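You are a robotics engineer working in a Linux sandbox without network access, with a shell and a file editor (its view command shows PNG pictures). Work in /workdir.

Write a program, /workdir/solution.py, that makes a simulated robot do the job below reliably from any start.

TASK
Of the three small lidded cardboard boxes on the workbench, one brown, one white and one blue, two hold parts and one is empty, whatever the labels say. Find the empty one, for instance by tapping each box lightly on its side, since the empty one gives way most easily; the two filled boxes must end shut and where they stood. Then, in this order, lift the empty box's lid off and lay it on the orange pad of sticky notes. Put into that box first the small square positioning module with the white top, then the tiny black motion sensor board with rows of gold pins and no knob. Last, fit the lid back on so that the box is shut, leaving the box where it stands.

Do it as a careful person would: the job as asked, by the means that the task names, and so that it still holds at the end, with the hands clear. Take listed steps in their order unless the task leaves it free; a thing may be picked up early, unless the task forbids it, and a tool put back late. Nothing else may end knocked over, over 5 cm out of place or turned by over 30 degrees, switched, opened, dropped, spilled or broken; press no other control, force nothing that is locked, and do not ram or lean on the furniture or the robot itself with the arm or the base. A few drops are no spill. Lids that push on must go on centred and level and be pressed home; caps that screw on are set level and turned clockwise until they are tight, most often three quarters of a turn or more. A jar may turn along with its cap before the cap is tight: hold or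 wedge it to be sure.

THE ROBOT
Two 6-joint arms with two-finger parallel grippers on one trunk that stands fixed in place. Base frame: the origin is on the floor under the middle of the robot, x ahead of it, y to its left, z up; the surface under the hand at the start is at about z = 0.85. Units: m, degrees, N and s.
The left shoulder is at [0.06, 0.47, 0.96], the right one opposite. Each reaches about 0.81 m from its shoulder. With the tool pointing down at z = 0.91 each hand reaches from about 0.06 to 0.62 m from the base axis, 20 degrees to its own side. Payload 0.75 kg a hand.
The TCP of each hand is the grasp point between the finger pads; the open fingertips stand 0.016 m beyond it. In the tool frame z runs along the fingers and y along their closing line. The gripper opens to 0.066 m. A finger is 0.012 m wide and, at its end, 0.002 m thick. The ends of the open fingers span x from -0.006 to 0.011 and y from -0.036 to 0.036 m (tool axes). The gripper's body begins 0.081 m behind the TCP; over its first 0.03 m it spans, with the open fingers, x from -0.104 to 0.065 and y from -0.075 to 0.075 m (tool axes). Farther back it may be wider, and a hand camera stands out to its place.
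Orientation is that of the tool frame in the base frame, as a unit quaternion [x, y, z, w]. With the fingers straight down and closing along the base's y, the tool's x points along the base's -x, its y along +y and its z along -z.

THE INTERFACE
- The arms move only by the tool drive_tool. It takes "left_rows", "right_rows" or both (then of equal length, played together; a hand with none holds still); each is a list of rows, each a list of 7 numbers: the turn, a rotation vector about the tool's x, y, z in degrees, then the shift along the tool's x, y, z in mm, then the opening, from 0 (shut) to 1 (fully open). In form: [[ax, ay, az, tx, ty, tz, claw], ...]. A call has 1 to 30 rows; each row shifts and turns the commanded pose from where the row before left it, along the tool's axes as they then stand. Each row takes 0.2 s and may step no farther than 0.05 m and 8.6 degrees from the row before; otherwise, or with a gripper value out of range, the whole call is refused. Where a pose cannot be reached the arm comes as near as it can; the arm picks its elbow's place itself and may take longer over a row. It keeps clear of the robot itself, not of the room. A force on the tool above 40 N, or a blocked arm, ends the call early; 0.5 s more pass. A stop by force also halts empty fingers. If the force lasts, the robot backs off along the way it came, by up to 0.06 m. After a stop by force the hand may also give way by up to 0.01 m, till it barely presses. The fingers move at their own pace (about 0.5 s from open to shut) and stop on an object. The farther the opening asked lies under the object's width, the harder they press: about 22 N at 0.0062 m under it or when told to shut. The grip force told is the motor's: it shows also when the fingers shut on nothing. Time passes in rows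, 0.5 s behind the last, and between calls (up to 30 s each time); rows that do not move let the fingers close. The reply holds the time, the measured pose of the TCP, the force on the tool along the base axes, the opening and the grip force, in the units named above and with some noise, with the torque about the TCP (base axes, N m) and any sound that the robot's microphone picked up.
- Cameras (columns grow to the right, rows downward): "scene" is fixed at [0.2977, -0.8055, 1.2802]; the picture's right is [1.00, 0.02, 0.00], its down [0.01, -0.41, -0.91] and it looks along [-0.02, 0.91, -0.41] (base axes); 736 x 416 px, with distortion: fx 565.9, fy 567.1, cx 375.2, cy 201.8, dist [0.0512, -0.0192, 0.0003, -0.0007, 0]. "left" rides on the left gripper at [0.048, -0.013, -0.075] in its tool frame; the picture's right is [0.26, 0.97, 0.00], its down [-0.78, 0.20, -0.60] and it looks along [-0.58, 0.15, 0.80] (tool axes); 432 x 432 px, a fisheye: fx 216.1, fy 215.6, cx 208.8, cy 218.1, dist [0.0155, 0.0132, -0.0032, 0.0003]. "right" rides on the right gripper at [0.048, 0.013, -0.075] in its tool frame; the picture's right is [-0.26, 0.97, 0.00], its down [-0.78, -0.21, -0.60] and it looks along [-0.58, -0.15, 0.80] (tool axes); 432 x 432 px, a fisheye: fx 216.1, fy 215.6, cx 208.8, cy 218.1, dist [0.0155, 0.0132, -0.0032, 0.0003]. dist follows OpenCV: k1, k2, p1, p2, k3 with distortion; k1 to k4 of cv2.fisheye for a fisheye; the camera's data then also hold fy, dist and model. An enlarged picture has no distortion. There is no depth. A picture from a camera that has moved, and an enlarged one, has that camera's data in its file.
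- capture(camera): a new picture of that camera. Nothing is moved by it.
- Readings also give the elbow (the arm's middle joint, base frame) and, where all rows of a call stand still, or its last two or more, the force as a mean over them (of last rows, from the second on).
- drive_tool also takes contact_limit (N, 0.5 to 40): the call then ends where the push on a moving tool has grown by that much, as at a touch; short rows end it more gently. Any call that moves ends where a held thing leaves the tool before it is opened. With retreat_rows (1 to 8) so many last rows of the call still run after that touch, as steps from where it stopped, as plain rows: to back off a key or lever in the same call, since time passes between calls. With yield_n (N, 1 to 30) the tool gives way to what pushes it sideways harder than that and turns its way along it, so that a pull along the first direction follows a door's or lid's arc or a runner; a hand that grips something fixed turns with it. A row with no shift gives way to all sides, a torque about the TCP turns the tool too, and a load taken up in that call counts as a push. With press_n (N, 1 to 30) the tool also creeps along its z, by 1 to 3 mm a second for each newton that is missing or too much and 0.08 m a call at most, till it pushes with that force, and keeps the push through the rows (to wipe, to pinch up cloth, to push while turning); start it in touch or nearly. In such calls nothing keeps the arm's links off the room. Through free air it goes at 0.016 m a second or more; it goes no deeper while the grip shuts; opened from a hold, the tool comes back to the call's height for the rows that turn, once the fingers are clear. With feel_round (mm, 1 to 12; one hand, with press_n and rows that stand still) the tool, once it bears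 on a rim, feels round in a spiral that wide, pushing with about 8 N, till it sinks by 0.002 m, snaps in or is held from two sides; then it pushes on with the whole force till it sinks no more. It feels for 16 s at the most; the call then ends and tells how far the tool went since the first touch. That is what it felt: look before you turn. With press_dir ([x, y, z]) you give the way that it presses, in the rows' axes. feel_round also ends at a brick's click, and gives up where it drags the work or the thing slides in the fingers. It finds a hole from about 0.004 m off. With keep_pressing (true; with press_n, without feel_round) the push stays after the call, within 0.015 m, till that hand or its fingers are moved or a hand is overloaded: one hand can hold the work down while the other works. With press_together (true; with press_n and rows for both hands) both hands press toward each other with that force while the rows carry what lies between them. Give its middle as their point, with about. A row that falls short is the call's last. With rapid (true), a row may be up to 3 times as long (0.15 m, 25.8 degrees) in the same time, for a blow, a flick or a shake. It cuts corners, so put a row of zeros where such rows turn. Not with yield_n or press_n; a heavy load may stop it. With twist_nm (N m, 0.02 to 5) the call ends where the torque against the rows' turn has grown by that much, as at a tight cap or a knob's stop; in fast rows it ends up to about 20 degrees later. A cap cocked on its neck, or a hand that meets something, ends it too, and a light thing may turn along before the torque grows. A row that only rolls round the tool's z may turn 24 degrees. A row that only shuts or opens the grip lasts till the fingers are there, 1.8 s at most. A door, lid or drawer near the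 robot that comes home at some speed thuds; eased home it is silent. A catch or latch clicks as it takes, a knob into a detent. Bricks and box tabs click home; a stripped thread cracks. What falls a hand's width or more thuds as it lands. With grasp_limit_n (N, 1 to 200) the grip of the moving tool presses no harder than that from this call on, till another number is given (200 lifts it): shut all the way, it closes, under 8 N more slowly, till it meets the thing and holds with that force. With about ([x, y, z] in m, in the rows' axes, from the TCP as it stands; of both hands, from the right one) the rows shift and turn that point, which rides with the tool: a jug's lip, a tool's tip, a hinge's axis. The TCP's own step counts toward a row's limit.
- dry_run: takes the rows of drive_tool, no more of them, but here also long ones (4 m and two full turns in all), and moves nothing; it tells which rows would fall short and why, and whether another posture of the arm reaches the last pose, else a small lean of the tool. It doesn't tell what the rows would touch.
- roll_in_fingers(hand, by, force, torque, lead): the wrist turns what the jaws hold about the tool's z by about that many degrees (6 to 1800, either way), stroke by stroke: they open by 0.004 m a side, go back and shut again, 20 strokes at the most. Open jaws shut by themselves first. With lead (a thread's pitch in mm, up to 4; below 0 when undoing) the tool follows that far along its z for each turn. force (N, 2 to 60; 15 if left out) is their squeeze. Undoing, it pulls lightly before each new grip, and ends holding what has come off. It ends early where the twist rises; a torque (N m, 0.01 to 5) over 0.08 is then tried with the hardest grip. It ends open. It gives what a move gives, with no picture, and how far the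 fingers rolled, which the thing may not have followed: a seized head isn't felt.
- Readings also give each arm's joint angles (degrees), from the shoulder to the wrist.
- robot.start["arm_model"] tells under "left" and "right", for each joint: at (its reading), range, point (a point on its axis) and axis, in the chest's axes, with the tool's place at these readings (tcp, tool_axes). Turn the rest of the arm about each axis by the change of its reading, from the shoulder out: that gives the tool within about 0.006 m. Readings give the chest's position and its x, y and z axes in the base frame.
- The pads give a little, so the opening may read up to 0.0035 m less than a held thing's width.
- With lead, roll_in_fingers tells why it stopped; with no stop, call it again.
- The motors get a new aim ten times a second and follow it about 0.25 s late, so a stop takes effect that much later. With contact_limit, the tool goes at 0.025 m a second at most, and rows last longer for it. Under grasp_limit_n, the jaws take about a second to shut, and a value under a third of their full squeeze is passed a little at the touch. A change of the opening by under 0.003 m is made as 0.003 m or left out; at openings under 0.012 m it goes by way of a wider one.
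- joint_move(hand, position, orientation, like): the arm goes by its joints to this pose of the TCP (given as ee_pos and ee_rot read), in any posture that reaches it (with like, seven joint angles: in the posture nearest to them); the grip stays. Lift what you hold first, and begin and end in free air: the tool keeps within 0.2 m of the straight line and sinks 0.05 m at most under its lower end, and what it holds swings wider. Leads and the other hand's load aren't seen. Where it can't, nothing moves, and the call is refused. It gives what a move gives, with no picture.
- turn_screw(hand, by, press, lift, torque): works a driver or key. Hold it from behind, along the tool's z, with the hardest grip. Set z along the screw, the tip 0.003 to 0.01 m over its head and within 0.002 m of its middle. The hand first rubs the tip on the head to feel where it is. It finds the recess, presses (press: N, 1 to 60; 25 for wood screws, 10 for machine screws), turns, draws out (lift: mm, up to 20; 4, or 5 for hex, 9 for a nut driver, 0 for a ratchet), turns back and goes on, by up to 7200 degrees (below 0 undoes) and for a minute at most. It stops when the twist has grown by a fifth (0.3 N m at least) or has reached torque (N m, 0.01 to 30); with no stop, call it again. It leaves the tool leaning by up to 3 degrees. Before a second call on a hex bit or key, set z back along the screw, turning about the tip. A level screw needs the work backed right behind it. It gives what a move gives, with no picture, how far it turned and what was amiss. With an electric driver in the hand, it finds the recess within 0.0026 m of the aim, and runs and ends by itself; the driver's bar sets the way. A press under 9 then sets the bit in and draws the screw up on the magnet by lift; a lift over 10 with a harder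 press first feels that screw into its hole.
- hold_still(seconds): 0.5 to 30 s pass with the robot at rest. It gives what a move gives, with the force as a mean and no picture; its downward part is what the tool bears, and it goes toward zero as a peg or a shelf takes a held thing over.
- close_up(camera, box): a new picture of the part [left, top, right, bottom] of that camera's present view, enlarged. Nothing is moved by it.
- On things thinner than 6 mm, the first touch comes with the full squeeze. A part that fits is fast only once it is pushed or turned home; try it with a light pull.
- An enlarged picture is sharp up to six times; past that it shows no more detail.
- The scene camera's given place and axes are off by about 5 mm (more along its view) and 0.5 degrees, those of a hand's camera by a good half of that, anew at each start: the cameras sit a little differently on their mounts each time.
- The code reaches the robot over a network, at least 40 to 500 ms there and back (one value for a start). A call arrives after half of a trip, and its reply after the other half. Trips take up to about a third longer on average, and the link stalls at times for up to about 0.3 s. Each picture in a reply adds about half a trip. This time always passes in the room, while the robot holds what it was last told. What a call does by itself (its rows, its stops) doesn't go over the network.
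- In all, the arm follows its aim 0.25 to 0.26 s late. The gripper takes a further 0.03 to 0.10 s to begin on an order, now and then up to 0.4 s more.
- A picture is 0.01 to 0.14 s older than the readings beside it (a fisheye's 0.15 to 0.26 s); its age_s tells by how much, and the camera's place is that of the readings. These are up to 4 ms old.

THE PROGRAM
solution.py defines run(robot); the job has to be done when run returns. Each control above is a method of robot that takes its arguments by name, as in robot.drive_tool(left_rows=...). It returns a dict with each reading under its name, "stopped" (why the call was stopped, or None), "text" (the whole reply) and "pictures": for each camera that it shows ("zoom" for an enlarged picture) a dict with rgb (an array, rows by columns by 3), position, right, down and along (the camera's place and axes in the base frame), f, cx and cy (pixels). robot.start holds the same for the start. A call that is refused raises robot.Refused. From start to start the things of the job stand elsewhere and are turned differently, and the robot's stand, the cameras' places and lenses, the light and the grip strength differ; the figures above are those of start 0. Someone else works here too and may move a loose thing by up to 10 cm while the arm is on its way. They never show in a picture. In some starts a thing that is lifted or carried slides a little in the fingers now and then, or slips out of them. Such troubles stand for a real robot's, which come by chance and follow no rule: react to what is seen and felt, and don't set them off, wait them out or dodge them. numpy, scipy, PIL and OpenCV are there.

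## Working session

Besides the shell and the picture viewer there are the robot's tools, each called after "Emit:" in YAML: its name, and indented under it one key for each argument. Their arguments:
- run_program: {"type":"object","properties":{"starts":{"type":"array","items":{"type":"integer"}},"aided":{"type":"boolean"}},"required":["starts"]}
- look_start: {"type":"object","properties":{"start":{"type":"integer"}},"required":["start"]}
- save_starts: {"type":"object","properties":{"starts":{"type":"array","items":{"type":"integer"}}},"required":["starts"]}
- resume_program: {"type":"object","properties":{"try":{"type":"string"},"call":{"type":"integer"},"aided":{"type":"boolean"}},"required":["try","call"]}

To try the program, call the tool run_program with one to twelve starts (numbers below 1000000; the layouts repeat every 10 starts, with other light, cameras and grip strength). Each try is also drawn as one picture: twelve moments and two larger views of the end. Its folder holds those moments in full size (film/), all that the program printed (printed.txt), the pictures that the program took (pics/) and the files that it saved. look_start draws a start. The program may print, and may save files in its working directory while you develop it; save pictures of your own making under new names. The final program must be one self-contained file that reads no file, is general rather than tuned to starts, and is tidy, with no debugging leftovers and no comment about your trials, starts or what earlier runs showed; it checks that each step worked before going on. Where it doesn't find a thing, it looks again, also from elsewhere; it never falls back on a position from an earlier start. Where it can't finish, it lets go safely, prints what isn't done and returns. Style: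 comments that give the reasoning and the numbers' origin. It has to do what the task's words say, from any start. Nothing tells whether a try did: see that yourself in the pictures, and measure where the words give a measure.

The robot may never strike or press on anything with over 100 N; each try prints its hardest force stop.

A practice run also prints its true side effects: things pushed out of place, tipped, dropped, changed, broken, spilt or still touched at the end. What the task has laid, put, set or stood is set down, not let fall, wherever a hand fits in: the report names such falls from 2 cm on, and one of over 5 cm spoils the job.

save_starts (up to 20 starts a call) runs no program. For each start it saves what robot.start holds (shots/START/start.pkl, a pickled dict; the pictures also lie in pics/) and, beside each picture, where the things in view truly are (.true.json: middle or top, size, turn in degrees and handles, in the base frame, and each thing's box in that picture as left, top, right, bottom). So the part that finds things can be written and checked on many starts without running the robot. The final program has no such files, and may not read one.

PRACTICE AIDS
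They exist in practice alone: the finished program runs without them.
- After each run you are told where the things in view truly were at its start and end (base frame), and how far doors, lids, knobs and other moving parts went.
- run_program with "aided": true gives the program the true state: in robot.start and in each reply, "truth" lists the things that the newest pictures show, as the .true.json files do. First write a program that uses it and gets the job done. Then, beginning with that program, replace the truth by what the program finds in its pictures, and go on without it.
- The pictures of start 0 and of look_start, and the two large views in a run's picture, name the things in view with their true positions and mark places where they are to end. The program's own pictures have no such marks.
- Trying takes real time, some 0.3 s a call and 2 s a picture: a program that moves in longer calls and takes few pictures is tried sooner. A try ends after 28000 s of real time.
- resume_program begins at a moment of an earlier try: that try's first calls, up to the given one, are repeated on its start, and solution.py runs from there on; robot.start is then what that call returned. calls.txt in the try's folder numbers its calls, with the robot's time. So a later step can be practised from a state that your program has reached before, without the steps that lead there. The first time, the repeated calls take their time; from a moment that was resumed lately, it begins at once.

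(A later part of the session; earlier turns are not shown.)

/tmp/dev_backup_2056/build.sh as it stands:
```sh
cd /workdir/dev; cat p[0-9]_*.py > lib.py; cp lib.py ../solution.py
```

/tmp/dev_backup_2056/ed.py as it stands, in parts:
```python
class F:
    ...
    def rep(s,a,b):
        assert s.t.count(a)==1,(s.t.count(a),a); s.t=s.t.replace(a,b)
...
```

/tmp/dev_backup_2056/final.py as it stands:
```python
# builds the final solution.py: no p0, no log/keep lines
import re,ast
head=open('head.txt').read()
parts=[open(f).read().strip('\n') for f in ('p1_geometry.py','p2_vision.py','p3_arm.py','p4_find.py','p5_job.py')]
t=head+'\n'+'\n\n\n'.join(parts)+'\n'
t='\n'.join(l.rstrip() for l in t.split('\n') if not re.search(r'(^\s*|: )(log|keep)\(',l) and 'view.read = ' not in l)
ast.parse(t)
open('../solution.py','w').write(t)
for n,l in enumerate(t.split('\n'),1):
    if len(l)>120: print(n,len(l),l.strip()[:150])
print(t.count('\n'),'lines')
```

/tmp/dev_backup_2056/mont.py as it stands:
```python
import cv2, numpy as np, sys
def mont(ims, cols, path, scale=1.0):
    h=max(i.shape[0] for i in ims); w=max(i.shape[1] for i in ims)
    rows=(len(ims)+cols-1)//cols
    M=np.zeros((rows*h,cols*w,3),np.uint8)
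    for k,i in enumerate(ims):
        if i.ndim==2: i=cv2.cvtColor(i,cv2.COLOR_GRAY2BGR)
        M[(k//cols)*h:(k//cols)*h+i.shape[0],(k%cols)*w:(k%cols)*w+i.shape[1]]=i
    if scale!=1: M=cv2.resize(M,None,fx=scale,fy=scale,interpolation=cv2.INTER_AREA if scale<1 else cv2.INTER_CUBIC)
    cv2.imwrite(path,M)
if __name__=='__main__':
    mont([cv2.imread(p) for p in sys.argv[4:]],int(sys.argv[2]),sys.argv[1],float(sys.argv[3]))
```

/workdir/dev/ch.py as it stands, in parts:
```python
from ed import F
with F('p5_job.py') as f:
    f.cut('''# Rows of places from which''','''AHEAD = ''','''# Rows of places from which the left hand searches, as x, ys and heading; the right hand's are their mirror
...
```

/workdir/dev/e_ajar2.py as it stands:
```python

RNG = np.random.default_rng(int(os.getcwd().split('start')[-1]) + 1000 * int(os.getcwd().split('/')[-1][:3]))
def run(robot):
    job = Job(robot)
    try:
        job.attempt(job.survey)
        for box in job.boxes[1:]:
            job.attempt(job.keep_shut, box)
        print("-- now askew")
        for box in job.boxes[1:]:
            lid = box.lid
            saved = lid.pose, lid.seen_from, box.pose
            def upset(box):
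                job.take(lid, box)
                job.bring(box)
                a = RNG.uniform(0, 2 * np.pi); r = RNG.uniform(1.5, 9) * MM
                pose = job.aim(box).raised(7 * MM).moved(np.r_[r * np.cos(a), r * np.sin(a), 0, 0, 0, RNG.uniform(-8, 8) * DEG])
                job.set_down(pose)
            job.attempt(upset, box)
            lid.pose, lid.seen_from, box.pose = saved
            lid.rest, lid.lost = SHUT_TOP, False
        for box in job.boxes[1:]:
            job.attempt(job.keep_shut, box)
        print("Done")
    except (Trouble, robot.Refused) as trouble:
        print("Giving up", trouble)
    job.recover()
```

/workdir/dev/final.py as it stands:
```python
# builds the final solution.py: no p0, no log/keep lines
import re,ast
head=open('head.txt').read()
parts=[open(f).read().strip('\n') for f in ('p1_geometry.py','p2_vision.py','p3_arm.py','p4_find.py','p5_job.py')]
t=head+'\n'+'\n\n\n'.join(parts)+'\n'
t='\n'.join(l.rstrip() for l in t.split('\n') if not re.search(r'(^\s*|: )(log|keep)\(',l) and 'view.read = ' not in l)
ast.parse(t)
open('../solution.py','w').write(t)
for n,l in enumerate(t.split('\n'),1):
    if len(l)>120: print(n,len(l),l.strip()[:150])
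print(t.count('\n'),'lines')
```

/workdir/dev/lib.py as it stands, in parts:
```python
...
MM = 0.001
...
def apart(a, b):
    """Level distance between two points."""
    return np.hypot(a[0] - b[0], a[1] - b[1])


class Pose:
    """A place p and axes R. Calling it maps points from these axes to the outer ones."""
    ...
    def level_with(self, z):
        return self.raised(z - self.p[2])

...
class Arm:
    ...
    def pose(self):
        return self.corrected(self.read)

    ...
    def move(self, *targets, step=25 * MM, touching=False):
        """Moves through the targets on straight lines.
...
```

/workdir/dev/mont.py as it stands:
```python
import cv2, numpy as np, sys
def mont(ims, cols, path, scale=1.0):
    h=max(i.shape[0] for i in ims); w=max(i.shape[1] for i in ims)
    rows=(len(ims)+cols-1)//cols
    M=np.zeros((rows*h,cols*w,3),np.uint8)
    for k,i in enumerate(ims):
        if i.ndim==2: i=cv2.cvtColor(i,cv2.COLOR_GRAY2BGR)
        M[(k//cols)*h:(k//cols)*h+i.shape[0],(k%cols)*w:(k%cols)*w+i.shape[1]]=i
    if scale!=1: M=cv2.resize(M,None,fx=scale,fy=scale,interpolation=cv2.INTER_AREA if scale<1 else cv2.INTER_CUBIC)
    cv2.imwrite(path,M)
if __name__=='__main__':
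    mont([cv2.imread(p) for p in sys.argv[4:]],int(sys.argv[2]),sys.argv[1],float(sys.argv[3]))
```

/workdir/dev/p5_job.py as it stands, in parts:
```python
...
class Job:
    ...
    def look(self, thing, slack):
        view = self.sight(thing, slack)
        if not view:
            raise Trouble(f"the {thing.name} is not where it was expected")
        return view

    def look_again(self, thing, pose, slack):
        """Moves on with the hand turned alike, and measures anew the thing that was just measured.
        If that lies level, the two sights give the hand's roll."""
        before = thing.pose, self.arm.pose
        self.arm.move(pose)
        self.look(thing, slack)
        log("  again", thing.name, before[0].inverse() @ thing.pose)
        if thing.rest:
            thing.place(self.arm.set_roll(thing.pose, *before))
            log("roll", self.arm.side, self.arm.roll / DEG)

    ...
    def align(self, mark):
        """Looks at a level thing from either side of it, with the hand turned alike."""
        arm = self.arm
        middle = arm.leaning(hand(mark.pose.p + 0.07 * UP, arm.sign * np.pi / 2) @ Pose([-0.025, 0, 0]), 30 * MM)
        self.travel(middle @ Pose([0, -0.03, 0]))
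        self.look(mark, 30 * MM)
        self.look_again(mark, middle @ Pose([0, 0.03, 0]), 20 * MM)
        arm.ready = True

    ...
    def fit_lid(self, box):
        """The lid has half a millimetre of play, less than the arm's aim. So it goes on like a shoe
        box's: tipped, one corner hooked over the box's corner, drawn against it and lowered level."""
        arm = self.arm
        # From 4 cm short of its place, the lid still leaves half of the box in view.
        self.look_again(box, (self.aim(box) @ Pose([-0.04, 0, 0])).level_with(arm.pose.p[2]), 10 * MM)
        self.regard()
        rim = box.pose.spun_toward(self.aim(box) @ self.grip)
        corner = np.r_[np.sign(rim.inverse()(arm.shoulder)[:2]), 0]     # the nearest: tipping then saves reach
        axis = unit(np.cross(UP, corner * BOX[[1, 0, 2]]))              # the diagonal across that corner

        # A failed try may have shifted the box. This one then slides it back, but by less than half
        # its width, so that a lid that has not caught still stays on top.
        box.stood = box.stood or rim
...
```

```bash
cd /workdir/runs; sed -n '1097,1240p;1347,1403p' 073_start255/log.txt | grep -v -E "force|waiting" | cut -c1-170
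```

```text
STEP keep_shut brown box 607.20
  miss [-0.5 -0.9  1.4] 0
  miss [-0.3  2.   0.1] 0
  view 80 look brown lid
    fit brown lid <[264.3 103.8 879.6] yaw 95.6 tilt [-9.8  5. ]> 0.89
    fit brown lid <[264.3 103.8 879.5] yaw 95.6 tilt [-9.8  5. ]> 0.90
    fit brown lid <[264.3 103.8 879.5] yaw 95.6 tilt [-9.8  4.9]> 0.90
    fit brown lid <[264.3 103.8 879.5] yaw 95.6 tilt [-9.8  5. ]> 0.90
    fit brown lid <[264.3 103.8 879.5] yaw 95.6 tilt [-9.8  5. ]> 0.90
    fit brown lid <[264.3 103.8 879.5] yaw 95.6 tilt [-9.8  5. ]> 0.90
    fit brown lid <[265.2  93.8 880.5] yaw 95.6 tilt [-9.7  4.8]> 0.62
    fit brown lid <[265.2  93.8 880.5] yaw 95.6 tilt [-9.7  4.8]> 0.62
    fit brown lid <[265.2  93.8 880.5] yaw 95.6 tilt [-9.7  4.8]> 0.62
    fit brown lid <[265.2  93.8 880.5] yaw 95.6 tilt [-9.7  4.8]> 0.62
    fit brown lid <[264.  101.9 872.9] yaw 99.1 tilt [-4.  21.1]> 0.42
    fit brown lid <[264.3 103.8 879.5] yaw 95.6 tilt [-9.8  5. ]> 0.90
    fit brown lid <[264.3 103.8 879.5] yaw 95.6 tilt [-9.8  4.9]> 0.90
    fit brown lid <[264.3 103.8 879.5] yaw 95.6 tilt [-9.8  5. ]> 0.90
    fit brown lid <[264.3 103.8 879.5] yaw 95.6 tilt [-9.8  5. ]> 0.90
    fit brown lid <[264.3 103.8 879.5] yaw 95.6 tilt [-9.8  4.9]> 0.90
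  note brown lid <[264.3 103.8 879.5] yaw 95.6 tilt [-9.8  5. ]> left level [1.9 1.9] rise -1.88
check brown lid <[3.6 5.  6.5] yaw -1.7 tilt [6.2 9.1]> 14.25
TROUBLE the brown lid does not sit right on the brown box
STEP keep_shut brown box 621.20
  miss [-0.2  0.7 -1.9] 1
  miss [ 0.3 -0.2 -0.1] 0
plan brown lid 18.24 left <[265.2 103.3 874.4] yaw 96.4 tilt [9.2 0. ]> 14.53
  miss [-1.  -0.1 -0.8] 0
  view 81 look brown lid
    fit brown lid <[267.1  98.7 878.1] yaw 95.3 tilt [-9.5  5.6]> 0.92
    fit brown lid <[267.1  98.7 878.1] yaw 95.3 tilt [-9.5  5.6]> 0.91
    fit brown lid <[267.1  98.7 878.1] yaw 95.3 tilt [-9.5  5.6]> 0.91
    fit brown lid <[267.1  98.7 878.1] yaw 95.3 tilt [-9.5  5.6]> 0.91
    fit brown lid <[267.1  98.7 878.1] yaw 95.3 tilt [-9.5  5.6]> 0.91
    fit brown lid <[267.1  98.7 878.1] yaw 95.3 tilt [-9.5  5.6]> 0.91
    fit brown lid <[267.1  98.7 878.1] yaw 95.3 tilt [-9.5  5.6]> 0.91
    fit brown lid <[267.1  98.7 878.1] yaw 95.3 tilt [-9.5  5.6]> 0.91
    fit brown lid <[267.1  98.7 878.1] yaw 95.3 tilt [-9.5  5.6]> 0.91
    fit brown lid <[267.1  98.7 878.1] yaw 95.3 tilt [-9.5  5.6]> 0.91
    fit brown lid <[267.1  98.7 878.1] yaw 95.3 tilt [-9.5  5.6]> 0.91
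    fit brown lid <[267.1  98.7 878.1] yaw 95.3 tilt [-9.5  5.6]> 0.92
    fit brown lid <[267.1  98.7 878.1] yaw 95.3 tilt [-9.5  5.6]> 0.92
    fit brown lid <[267.1  98.7 878.1] yaw 95.3 tilt [-9.5  5.6]> 0.91
    fit brown lid <[267.1  98.7 878.1] yaw 95.3 tilt [-9.5  5.6]> 0.91
    fit brown lid <[267.1  98.7 878.1] yaw 95.3 tilt [-9.5  5.6]> 0.92
    fit brown lid <[267.1  98.7 878.1] yaw 95.3 tilt [-9.5  5.6]> 0.91
    fit brown lid <[267.1  98.7 878.1] yaw 95.3 tilt [-9.5  5.6]> 0.91
    fit brown lid <[267.1  98.7 878.1] yaw 95.3 tilt [-9.5  5.6]> 0.91
    fit brown lid <[267.1  98.7 878.1] yaw 95.3 tilt [-9.5  5.6]> 0.91
    fit brown lid <[267.1  98.7 878.1] yaw 95.3 tilt [-9.5  5.6]> 0.91
    fit brown lid <[267.1  98.7 878.1] yaw 95.3 tilt [-9.5  5.6]> 0.91
    fit brown lid <[267.1  98.7 878.1] yaw 95.3 tilt [-9.5  5.6]> 0.91
    fit brown lid <[267.1  98.7 878.1] yaw 95.3 tilt [-9.5  5.6]> 0.91
    fit brown lid <[267.1  98.7 878.1] yaw 95.3 tilt [-9.5  5.6]> 0.91
    fit brown lid <[267.1  98.7 878.1] yaw 95.3 tilt [-9.5  5.6]> 0.91
    fit brown lid <[267.1  98.7 878.1] yaw 95.3 tilt [-9.5  5.6]> 0.91
    fit brown lid <[267.1  98.7 878.1] yaw 95.3 tilt [-9.5  5.6]> 0.91
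    fit brown lid <[267.1  98.7 878.1] yaw 95.3 tilt [-9.5  5.6]> 0.91
    fit brown lid <[276.7  98.1 898.8] yaw 83.1 tilt [ 15.7 -25. ]> 0.35
    fit brown lid <[267.1  98.7 878.1] yaw 95.3 tilt [-9.5  5.6]> 0.91
  note brown lid <[267.1  98.7 878.1] yaw 95.3 tilt [-9.5  5.6]> left level [1.9 1.9] rise -1.88
  miss [-0.6 -0.1  3.8] 0
  view 82 look brown lid
    fit brown lid <[270.3  96.9 878.9] yaw 95.8 tilt [-10.2   4.7]> 0.73
    fit brown lid <[269.3 106.8 878. ] yaw 95.8 tilt [-9.9  4.7]> 0.99
  note brown lid <[269.3 106.8 878. ] yaw 95.8 tilt [-9.9  4.7]> left level [1.9 1.9] rise -1.88
TROUBLE the brown lid is not where it was expected
STEP keep_shut brown box 652.00
  miss [-0.1  0.2  0. ] 1
  miss [-1.   0.1 -2.6] 0
plan brown lid 18.35 left <[270.2 106.4 872.8] yaw 96.6 tilt [9.4 0.2]> 9.18
  miss [ 0.2 -1.2  0.2] 0
  view 83 look brown lid
    fit brown lid <[266.7 108.4 876.9] yaw 95.3 tilt [-9.5  5.8]> 0.71
    fit brown lid <[267.6  98.4 878. ] yaw 95.3 tilt [-9.5  5.6]> 0.98
  note brown lid <[267.6  98.4 878. ] yaw 95.3 tilt [-9.5  5.6]> left level [1.9 1.9] rise -1.88
  miss [0.2 0.6 1.5] 0
  view 84 look brown lid
    fit brown lid <[270.4  96.6 879.2] yaw 95.8 tilt [-10.    4.7]> 0.72
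    fit brown lid <[269.4 106.6 878.1] yaw 95.8 tilt [-9.9  4.8]> 0.99
  note brown lid <[269.4 106.6 878.1] yaw 95.8 tilt [-9.9  4.8]> left level [1.9 1.9] rise -1.88
TROUBLE the brown lid is not where it was expected
STEP keep_shut brown box 678.60
  miss [-0.1  0.1 -0.3] 1
  miss [2.2 0.2 0.1] 0
plan brown lid 18.40 left <[270.3 106.1 873. ] yaw 96.6 tilt [9.4 0.2]> 9.08
  miss [-2.1 -2.1 -0.5] 0
  view 85 look brown lid
    fit brown lid <[266.9 107.9 877. ] yaw 95.4 tilt [-9.4  5.8]> 0.70
    fit brown lid <[267.9  97.9 878.1] yaw 95.4 tilt [-9.4  5.7]> 0.96
  note brown lid <[267.9  97.9 878.1] yaw 95.4 tilt [-9.4  5.7]> left level [1.9 1.9] rise -1.88
  miss [-1.  -1.7  1.4] 0
  view 86 look brown lid
    fit brown lid <[270.5  96.4 878.9] yaw 95.8 tilt [-10.2   4.7]> 0.73
    fit brown lid <[269.5 106.4 877.9] yaw 95.7 tilt [-9.9  4.8]> 0.99
  note brown lid <[269.5 106.4 877.9] yaw 95.7 tilt [-9.9  4.8]> left level [1.9 1.9] rise -1.88
TROUBLE the brown lid is not where it was expected
STEP keep_shut brown box 705.70
  miss [ 0.   0.1 -0.3] 1
STEP keep_shut brown box 812.60
  miss [ 0.   0.1 -0.4] 1
  miss [-0.8  0.7 -0.1] 0
plan brown lid 18.32 left <[270.4 106.1 872.8] yaw 96.5 tilt [9.3 0.2]> 8.96
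  miss [-0.6 -1.  -1.8] 0
  view 95 look brown lid
    fit brown lid <[266.7 108.1 877.1] yaw 95.4 tilt [-9.5  5.9]> 0.70
    fit brown lid <[267.6  98.1 878.2] yaw 95.4 tilt [-9.4  5.5]> 0.96
    fit brown lid <[267.6  98.1 878.2] yaw 95.4 tilt [-9.4  5.5]> 0.96
    fit brown lid <[267.6  98.1 878.2] yaw 95.4 tilt [-9.4  5.5]> 0.96
    fit brown lid <[267.6  98.1 878.2] yaw 95.4 tilt [-9.4  5.5]> 0.96
    fit brown lid <[267.6  98.1 878.2] yaw 95.4 tilt [-9.4  5.5]> 0.96
    fit brown lid <[267.6  98.1 878.2] yaw 95.4 tilt [-9.4  5.5]> 0.96
    fit brown lid <[267.6  98.1 878.2] yaw 95.4 tilt [-9.4  5.5]> 0.96
    fit brown lid <[267.6  98.1 878.2] yaw 95.4 tilt [-9.4  5.5]> 0.96
    fit brown lid <[267.6  98.1 878.2] yaw 95.4 tilt [-9.4  5.5]> 0.96
    fit brown lid <[267.6  98.1 878.2] yaw 95.4 tilt [-9.4  5.5]> 0.96
    fit brown lid <[267.6  98.1 878.2] yaw 95.4 tilt [-9.4  5.5]> 0.96
    fit brown lid <[267.6  98.1 878.2] yaw 95.4 tilt [-9.5  5.5]> 0.96
    fit brown lid <[267.6  98.1 878.2] yaw 95.4 tilt [-9.4  5.5]> 0.96
    fit brown lid <[267.6  98.1 878.2] yaw 95.4 tilt [-9.4  5.5]> 0.96
    fit brown lid <[267.6  98.1 878.2] yaw 95.4 tilt [-9.5  5.5]> 0.96
    fit brown lid <[267.6  98.1 878.2] yaw 95.4 tilt [-9.4  5.5]> 0.96
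    fit brown lid <[267.6  98.1 878.2] yaw 95.4 tilt [-9.4  5.5]> 0.96
    fit brown lid <[267.6  98.1 878.2] yaw 95.4 tilt [-9.4  5.5]> 0.96
    fit brown lid <[267.6  98.1 878.2] yaw 95.4 tilt [-9.4  5.5]> 0.96
    fit brown lid <[267.6  98.1 878.2] yaw 95.4 tilt [-9.4  5.5]> 0.96
    fit brown lid <[267.6  98.1 878.2] yaw 95.4 tilt [-9.4  5.5]> 0.96
    fit brown lid <[267.6  98.1 878.2] yaw 95.4 tilt [-9.4  5.5]> 0.96
    fit brown lid <[267.6  98.1 878.2] yaw 95.4 tilt [-9.4  5.5]> 0.95
    fit brown lid <[267.6  98.1 878.2] yaw 95.4 tilt [-9.4  5.5]> 0.95
    fit brown lid <[267.6  98.1 878.2] yaw 95.4 tilt [-9.4  5.5]> 0.96
    fit brown lid <[267.6  98.1 878.2] yaw 95.4 tilt [-9.4  5.5]> 0.96
    fit brown lid <[267.6  98.1 878.2] yaw 95.4 tilt [-9.4  5.5]> 0.96
    fit brown lid <[267.6  98.1 878.2] yaw 95.4 tilt [-9.4  5.5]> 0.96
    fit brown lid <[267.6  98.1 878.2] yaw 95.4 tilt [-9.4  5.5]> 0.96
    fit brown lid <[267.6  98.1 878.2] yaw 95.4 tilt [-9.4  5.5]> 0.96
  note brown lid <[267.6  98.1 878.2] yaw 95.4 tilt [-9.4  5.5]> left level [1.9 1.9] rise -1.88
  miss [ 0.4  2.1 -0.9] 0
  view 96 look brown lid
    fit brown lid <[270.   96.7 878.8] yaw 95.8 tilt [-10.1   4.8]> 0.71
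    fit brown lid <[269.  106.6 877.8] yaw 95.8 tilt [-9.9  4.8]> 0.99
  note brown lid <[269.  106.6 877.8] yaw 95.8 tilt [-9.9  4.8]> left level [1.9 1.9] rise -1.88
TROUBLE the brown lid is not where it was expected
STEP keep_shut brown box 841.00
```

```bash
cd /workdir/dev; cat vw.py; ls ../runs/073_start255/views | tail -40 | tr '\n' ' '
```

```text
# helpers: load kept views; draw poses
import pickle,sys,glob,cv2,numpy as np
import lib; from lib import *
from mont import mont
def unpack(d): return {a:(Pose(b[1],b[2]) if isinstance(b,tuple) and len(b)==3 and isinstance(b[0],str) else b) for a,b in d.items()}
def load(path):
    d,k=pickle.load(open(path,'rb')); v=View.__new__(View); v.__dict__.update(unpack(d)); v.rgb=v.rgb.astype(np.float32); return v,unpack(k)
def draw(v,poses,size=LID,S=640):
    i=v.rgb[...,::-1].astype(np.uint8).copy()
    cs,_=cv2.findContours(v.hidden,cv2.RETR_LIST,cv2.CHAIN_APPROX_NONE); cv2.drawContours(i,cs,-1,(0,255,0),1)
    for p,c in poses:
        if p is None: continue
        for z in (0,-size[2]): cv2.polylines(i,[(v.project(p(corners(size,z)))*8).astype(np.int32)],True,c,1,cv2.LINE_AA,3)
    s=S/max(i.shape[:2]); return cv2.resize(i,None,fx=s,fy=s,interpolation=cv2.INTER_AREA)
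063_look_blue_lid.pk 064_look_blue_lid.pk 065_look_blue_lid.pk 066_held_blue_lid.pk 067_held_blue_lid.pk 068_look_blue_box.pk 069_look_blue_box.pk 070_held_blue_lid.pk 071_look_blue_lid.pk 072_look_blue_lid.pk 073_look_blue_lid.pk 074_held_blue_lid.pk 075_held_blue_lid.pk 076_look_blue_box.pk 077_look_blue_box.pk 078_held_blue_lid.pk 079_look_blue_lid.pk 080_look_brown_lid.pk 081_look_brown_lid.pk 082_look_brown_lid.pk 083_look_brown_lid.pk 084_look_brown_lid.pk 085_look_brown_lid.pk 086_look_brown_lid.pk 087_look_brown_lid.pk 088_look_brown_lid.pk 089_look_brown_lid.pk 090_look_brown_lid.pk 091_look_brown_lid.pk 092_look_brown_lid.pk 093_look_brown_lid.pk 094_look_brown_lid.pk 095_look_brown_lid.pk 096_look_brown_lid.pk 097_look_brown_lid.pk 098_look_brown_lid.pk 099_look_brown_lid.pk 100_look_brown_lid.pk 101_look_brown_lid.pk 102_look_brown_lid.pk 
```

```bash
cd /workdir/runs; grep -n -E "^roll|again|^TROUBLE|^STEP|calibrated|^plan" 073_start255/log.txt | cut -c1-140 | head -70; for r in 073_start20*; do echo $r; grep -E "^roll" $r/log.txt | tr '\n' ';'; echo; done
```

```text
1:STEP survey 0.00
5:calibrated left True [ 0.6 -1.5 -3.2]
95:TROUBLE the white lid is not where it was expected
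96:STEP survey 31.20
106:calibrated left True [ 0.5 -1.5 -3.1]
147:  again white lid <[4.1 2.2 0. ] yaw -0.4 tilt [0. 0.]>
148:roll left -3.72
153:calibrated right True [ 2.8  1.2 -0.4]
179:  again white lid <[-6.6  1.1  0. ] yaw -0.4 tilt [0. 0.]>
180:roll right -6.40
435:STEP keep_shut blue box 181.90
448:STEP keep_shut brown box 199.10
461:STEP upset blue box 215.90
462:plan blue lid 11.07 right <[250.3 -58.5 866.5] yaw -89.5 tilt [0. 0.]> 10.90
481:  again blue lid <[1.3 1.3 0. ] yaw -0.4 tilt [0. 0.]>
482:roll right -4.93
496:TROUBLE the right arm was stopped: stopped in row 6 (right hand): the held thing left the tool; the commanded pose is now the measured o
497:STEP upset blue box 253.90
691:plan blue lid 9.54 right <[250.8 -60.4 864.8] yaw -90.2 tilt [-0.1  0.4]> 9.54
706:  again blue lid <[-0.3  0.1  0.4] yaw -0.5 tilt [0.1 0.6]>
750:STEP upset brown box 341.10
751:plan brown lid 10.49 left <[269.7 100.8 866.5] yaw 97.3 tilt [0. 0.]> 10.90
785:  again brown lid <[ 7.1 -2.8  0. ] yaw 0.4 tilt [0. 0.]>
786:roll left 2.81
845:STEP keep_shut blue box 402.30
871:TROUBLE the blue lid does not sit right on the blue box
872:STEP keep_shut blue box 417.80
881:plan blue lid 19.30 right <[246.9 -62.  874. ] yaw -96.1 tilt [ 9.5 -1.1]> 13.08
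896:  again blue lid <[0.3 0.7 0.6] yaw -0.5 tilt [0.7 0.6]>
932:  again blue box <[1.2 0.2 0. ] yaw -0.1 tilt [0. 0.]>
933:roll right -5.26
986:TROUBLE the blue lid does not sit right on the blue box
987:STEP keep_shut blue box 512.70
998:plan blue lid 10.64 right <[250.1 -58.9 870.3] yaw -90.5 tilt [0.5 1.2]> 10.59
1013:  again blue lid <[-0.   0.3  0.6] yaw -0.7 tilt [-0.1  0.5]>
1047:  again blue box <[-0.3  0.   0. ] yaw -0.4 tilt [0. 0.]>
1048:roll right -5.54
1097:STEP keep_shut brown box 607.20
1123:TROUBLE the brown lid does not sit right on the brown box
1124:STEP keep_shut brown box 621.20
1134:plan brown lid 18.24 left <[265.2 103.3 874.4] yaw 96.4 tilt [9.2 0. ]> 14.53
1180:TROUBLE the brown lid is not where it was expected
1181:STEP keep_shut brown box 652.00
1190:plan brown lid 18.35 left <[270.2 106.4 872.8] yaw 96.6 tilt [9.4 0.2]> 9.18
1207:TROUBLE the brown lid is not where it was expected
1208:STEP keep_shut brown box 678.60
1217:plan brown lid 18.40 left <[270.3 106.1 873. ] yaw 96.6 tilt [9.4 0.2]> 9.08
1236:TROUBLE the brown lid is not where it was expected
1237:STEP keep_shut brown box 705.70
1246:plan brown lid 18.41 left <[270.4 105.9 872.8] yaw 96.6 tilt [9.4 0.1]> 9.02
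1263:TROUBLE the brown lid is not where it was expected
1264:STEP keep_shut brown box 732.20
1273:plan brown lid 18.31 left <[270.4 106.3 872.8] yaw 96.6 tilt [9.3 0.2]> 8.94
1290:TROUBLE the brown lid is not where it was expected
1291:STEP keep_shut brown box 758.70
1300:plan brown lid 18.27 left <[270.2 106.3 872.7] yaw 96.5 tilt [9.3 0.1]> 9.17
1317:TROUBLE the brown lid is not where it was expected
1318:STEP keep_shut brown box 785.00
1327:plan brown lid 18.38 left <[270.5 106.2 873. ] yaw 96.6 tilt [9.4 0.2]> 8.88
1346:TROUBLE the brown lid is not where it was expected
1347:STEP keep_shut brown box 812.60
1356:plan brown lid 18.32 left <[270.4 106.1 872.8] yaw 96.5 tilt [9.3 0.2]> 8.96
1402:TROUBLE the brown lid is not where it was expected
1403:STEP keep_shut brown box 841.00
1412:plan brown lid 18.41 left <[269.9 106.1 872.7] yaw 96.6 tilt [9.4 0.2]> 9.49
1429:TROUBLE the brown lid is not where it was expected
1430:STEP keep_shut brown box 867.30
1439:plan brown lid 18.41 left <[270.2 106.1 872.8] yaw 96.6 tilt [9.4 0.2]> 9.18
1456:TROUBLE the brown lid is not where it was expected
1457:STEP keep_shut brown box 893.70
073_start201
roll left 1.22;roll right -6.54;roll left -0.08;roll left 0.12;roll left 0.54;roll left 0.76;
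073_start203
roll left 1.47;roll right -4.80;roll left -0.01;roll left -0.43;roll left 0.15;roll left 0.61;
073_start204
roll left 3.06;roll right -1.70;roll left 2.17;roll left 2.31;roll left 2.51;roll left 3.15;
073_start208
roll left 0.72;roll right -2.89;roll left -0.82;roll left -1.05;roll left -1.50;roll left -1.31;roll left -1.17;
073_start209
roll left 1.91;roll right 3.06;roll right 0.36;roll right 1.91;roll right 1.27;roll right 2.62;
```

```bash
cd /workdir/dev; python3 - <<'E'
from ed import F
with F('p5_job.py') as f:
    f.rep('''        self.arm.move(pose)
        self.look(thing, slack)
''','''        self.arm.move(pose)
        self.look(thing, slack + apart(pose.p, before[1].p) / 10)      # what a roll that is 6 degrees off adds
''')
    f.rep('''middle @ Pose([0, 0.03, 0]), 20 * MM)''','''middle @ Pose([0, 0.03, 0]), 15 * MM)''')
    f.rep('''.level_with(arm.pose.p[2]), 10 * MM)''','''.level_with(arm.pose.p[2]), 8 * MM)''')
E
sh build.sh
cat lib.py e_ajar2.py | sed "s/1000 \* int(os.getcwd().split('\/')\[-1\]\[:3\])/73000/" > ../solution.py; grep -n "RNG =" ../solution.py; sed -n 1,100p ../runs/073_start255/log.txt | grep -v -E "force|waiting|miss" | cut -c1-150 | awk '!s[$0]++' | head -60
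```

```text
1553:RNG = np.random.default_rng(int(os.getcwd().split('start')[-1]) + 73000)
STEP survey 0.00
calibrated left True [ 0.6 -1.5 -3.2]
  view 1 wide
  guesses white lid [0.91, 0.85, 0.75, 0.7]
  view 2 scan white lid
    fit white lid <[277.   88.5 899.7] yaw -0.1 tilt [-15.7  -3.6]> 0.47
    fit white lid <[275.6  90.7 876.1] yaw 92.3 tilt [0.4 2.5]> 1.00
    fit white lid <[275.6  90.7 876. ] yaw 92.3 tilt [0.4 2.5]> 1.00
    fit white lid <[275.6  90.7 876. ] yaw 92.3 tilt [0.4 2.4]> 1.00
  note white lid None left level [0. 0.] rise 0.00
  view 3 scan white lid
    fit white lid <[383.9 -75.4 864.7] yaw 2.1 tilt [-4.3 -7.2]> 0.40
    fit white lid <[381.2 -66.  882. ] yaw 93.2 tilt [-0.6 -2.8]> 0.91
    fit white lid <[381.  -60.9 883.6] yaw 91.6 tilt [2.2 6.9]> 0.89
    fit white lid <[380.3 -56.5 882.8] yaw 93.6 tilt [-2.  -5.3]> 0.65
    fit white lid <[380.5 -60.  881.7] yaw 93.8 tilt [ -1.3 -11.1]> 0.65
    fit white lid <[380.2 -54.9 882.1] yaw 93.8 tilt [ -1.5 -11. ]> 0.56
    fit white lid <[381.2 -66.  882. ] yaw 93.2 tilt [-0.6 -2.8]> 0.90
    fit white lid <[381.  -60.9 883.7] yaw 91.6 tilt [2.2 6.8]> 0.89
  note white lid <[381.2 -66.  882. ] yaw 93.2 tilt [-0.6 -2.8]> left level [-2.2 -1.8] rise -16.16
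  view 4 look white lid
    fit white lid <[376.6 -72.8 876.3] yaw 94.6 tilt [-4.3 -7.9]> 0.26
    fit white lid <[354.2 -57.6 875.4] yaw 95.8 tilt [  0.7 -13.3]> 0.55
    fit white lid <[354.3 -57.8 874.8] yaw 95.8 tilt [  0.7 -12.9]> 0.55
    fit white lid <[353.5 -59.3 879.4] yaw 92.9 tilt [-5.3  4.6]> 0.69
    fit white lid <[355.4 -60.4 872.2] yaw 95.8 tilt [  0.6 -14. ]> 0.53
    fit white lid <[368.1 -61.1 860.7] yaw 92.8 tilt [1.9 5.3]> 0.81
    fit white lid <[354.  -59.5 878.8] yaw 92.9 tilt [-4.9  4.6]> 0.69
    fit white lid <[369.1 -61.2 858.2] yaw 94.9 tilt [-0.2  1.9]> 0.77
    fit white lid <[371.8 -61.4 855.7] yaw 92.8 tilt [3.1 5.2]> 0.99
    fit white lid <[369.1 -61.2 858.2] yaw 94.9 tilt [-0.3  1.9]> 0.76
    fit white lid <[366.8 -45.9 877.3] yaw 2.5 tilt [1.9 5.5]> 0.70
    fit white lid <[366.8 -45.9 877.3] yaw 2.5 tilt [1.9 5.5]> 0.71
  note white lid <[368.1 -61.1 860.7] yaw 92.8 tilt [1.9 5.3]> left level [1.9 2.1] rise -8.12
  view 5 look white lid
    fit white lid <[370.3 -55.1 872.6] yaw 93.3 tilt [1. 0.]> 0.59
    fit white lid <[363.6 -72.1 871.1] yaw 4.4 tilt [ 0.1 -7.5]> 0.57
    fit white lid <[363.8 -67.9 872. ] yaw 1.7 tilt [3.1 4.2]> 0.58
    fit white lid <[363.9 -67.9 871.8] yaw 1.6 tilt [3.3 4.7]> 0.59
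    fit white lid <[363.6 -72.  871.3] yaw 4.4 tilt [ 0.  -7.8]> 0.58
    fit white lid <[363.9 -69.7 870.9] yaw 2.7 tilt [1.9 0.5]> 0.60
    fit white lid <[363.5 -72.  871.4] yaw 4.5 tilt [-0.  -7.9]> 0.58
    fit white lid <[363.5 -72.  871.4] yaw 4.5 tilt [-0.1 -8. ]> 0.59
    fit white lid <[363.6 -72.  871.4] yaw 4.5 tilt [-0.  -7.8]> 0.58
    fit white lid <[375.1 -69.2 876.6] yaw 0.4 tilt [  5.1 -11.9]> 0.62
    fit white lid <[374.6 -63.  878.2] yaw 3.7 tilt [0.3 3.2]> 0.56
    fit white lid <[375.1 -69.2 876.6] yaw 0.4 tilt [  5.1 -11.9]> 0.61
    fit white lid <[375.1 -69.1 876.6] yaw 0.4 tilt [  5.1 -11.9]> 0.61
  note white lid None left level [1.9 2.1] rise -8.12
  view 6 wide
  guesses white lid [0.61, 0.55, 0.5, 0.5]
TROUBLE the white lid is not where it was expected
STEP survey 31.20
```

Emit:
run_program:
  starts: [255]

```text
start 255: the program ran to its end; ended at 536 s after 349 calls; force stops 0; side effects: none; picture: runs/074_start255/film.png
truly, at the start (base frame, m): 
truly, at the end (base frame, m): box lid middle [0.38, -0.055, 0.869], turned -90.0 degrees; sticky notes middle [0.239, -0.156, 0.855], turned -21.0 degrees; positioning module middle [0.329, 0.006, 0.853], turned 70.0 degrees; parts box middle [0.38, -0.055, 0.861], turned -90.0 degrees; motion sensor board middle [0.421, -0.284, 0.856], turned -56.0 degrees; probe lead middle [0.542, 0.524, 0.857]; brass tip cleaner middle [0.56, -0.51, 0.863], turned -90.0 degrees; solder wire middle [0.538, -0.602, 0.876]; iron cord middle [0.552, -0.582, 0.857]; solder spool middle [0.57, -0.605, 0.888], turned to -0.0 degrees (shut 0.0, open 360.0); soldering iron middle [0.629, -0.425, 0.891], turned 0.0 degrees; solder reel stand middle [0.57, -0.605, 0.874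], turned -90.0 degrees; probe lead middle [0.61, 0.495, 0.86]; box lid middle [0.28, 0.104, 0.869], turned -90.0 degrees; test probe middle [0.615, 0.365, 0.857], turned -90.0 degrees; parts box middle [0.281, 0.104, 0.861], turned -90.0 degrees
truly, parts that move: encoder knob turns from 0 (shut) to 360 (open) degrees: 0 at the start, 0 to 0 on the way, 0 at the end; solder spool turns from 0 (shut) to 360 (open) degrees: -0 at the start, -0 to -0 on the way, -0 at the end; minus contact spring slides from 0 (shut) to 2 (open) mm: -0 at the start, -0 to -0 on the way, -0 at the end; servo tester switch turns from -12 (shut) to 12 (open) degrees: -12 at the start, -12 to -12 on the way, -12 at the end; servo tester dial turns from -90 (shut) to 90 (open) degrees: 0 at the start, 0 to 0 on the way, 0 at the end
-- now askew
Trouble: the blue lid does not sit right on the blue box.
Trouble: the brown lid does not sit right on the brown box.
Done
```

```bash
cd /workdir/dev; python3 final.py; cp ../solution.py final_075.py; diff final_071.py final_075.py; python3 -m pyflakes ../solution.py 2>&1 | head
```

```text
1517 lines
412,413c412,414
<         return all(0.2 + spare < self.stretch(read) < REACH - spare and abs(self.angles(read)[2]) < 160 * DEG
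<                    for read in map(self.as_read, poses))
---
>         """The roll keeps 15 degrees from its stop, and half a degree more for each millimetre to spare."""
>         return all(0.2 + spare < self.stretch(read) < REACH - spare
>                    and abs(self.angles(read)[2]) < (160 - 0.5 * spare / MM) * DEG for read in map(self.as_read, poses))
796,797c797,799
<         """The hand's poses that put it on a box or the pad, each with its cost."""
<         for spin in np.arange(0, 2 * np.pi, target.period):
---
>         """The hand's poses that put it on a box or the pad, each with its cost. A filled box is to be
>         left as it was, so its lid goes back the same way round."""
>         for spin in np.arange(0, 2 * np.pi, target.period) if self.box.empty or target is not self.box else [0]:
1027a1030,1039
>     def go_over(self, box):
>         """Brings a hand close over a box, with all of it in view: the one that has to lean and roll least."""
>         options = []
>         for arm, spin in product([arm for arm in self.arms if arm.ready], (0, np.pi)):
>             pose = box.lookout(arm, hand(box.pose.p, box.pose.yaw + spin))
>             options.append((pose.tilt + 0.3 * abs(arm.angles(pose)[2]) + 0.2 * (arm is not self.arm), arm, pose))
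>         _, arm, pose = min(options, key=lambda option: option[0])
>         self.use(arm)
>         self.travel(pose)
> 
1114c1126
<         self.look(thing, slack)
---
>         self.look(thing, slack + apart(pose.p, before[1].p) / 10)      # what a roll that is 6 degrees off adds
1137c1149
<         self.look_again(mark, middle @ Pose([0, 0.03, 0]), 20 * MM)
---
>         self.look_again(mark, middle @ Pose([0, 0.03, 0]), 15 * MM)
1352c1364
<         self.look_again(box, (self.aim(box) @ Pose([-0.04, 0, 0])).level_with(arm.pose.p[2]), 10 * MM)
---
>         self.look_again(box, (self.aim(box) @ Pose([-0.04, 0, 0])).level_with(arm.pose.p[2]), 8 * MM)
1398a1411,1414
>         # A search may see only part of a lid, which is too poor a sight for keep_shut() to compare with.
>         for box in (box for box in self.boxes[1:] if not box.lid.lost):
>             self.go_over(box)
>             self.sight(box.lid, 20 * MM)
1417,1423c1433
<         options = []
<         for arm, spin in product([arm for arm in self.arms if arm.ready], (0, np.pi)):
<             pose = box.lookout(arm, hand(box.pose.p, box.pose.yaw + spin))
<             options.append((pose.tilt + 0.3 * abs(arm.angles(pose)[2]) + 0.2 * (arm is not self.arm), arm, pose))
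<         _, arm, pose = min(options, key=lambda option: option[0])
<         self.use(arm)
<         self.travel(pose)
---
>         self.go_over(box)
python3.13: No module named pyflakes
```

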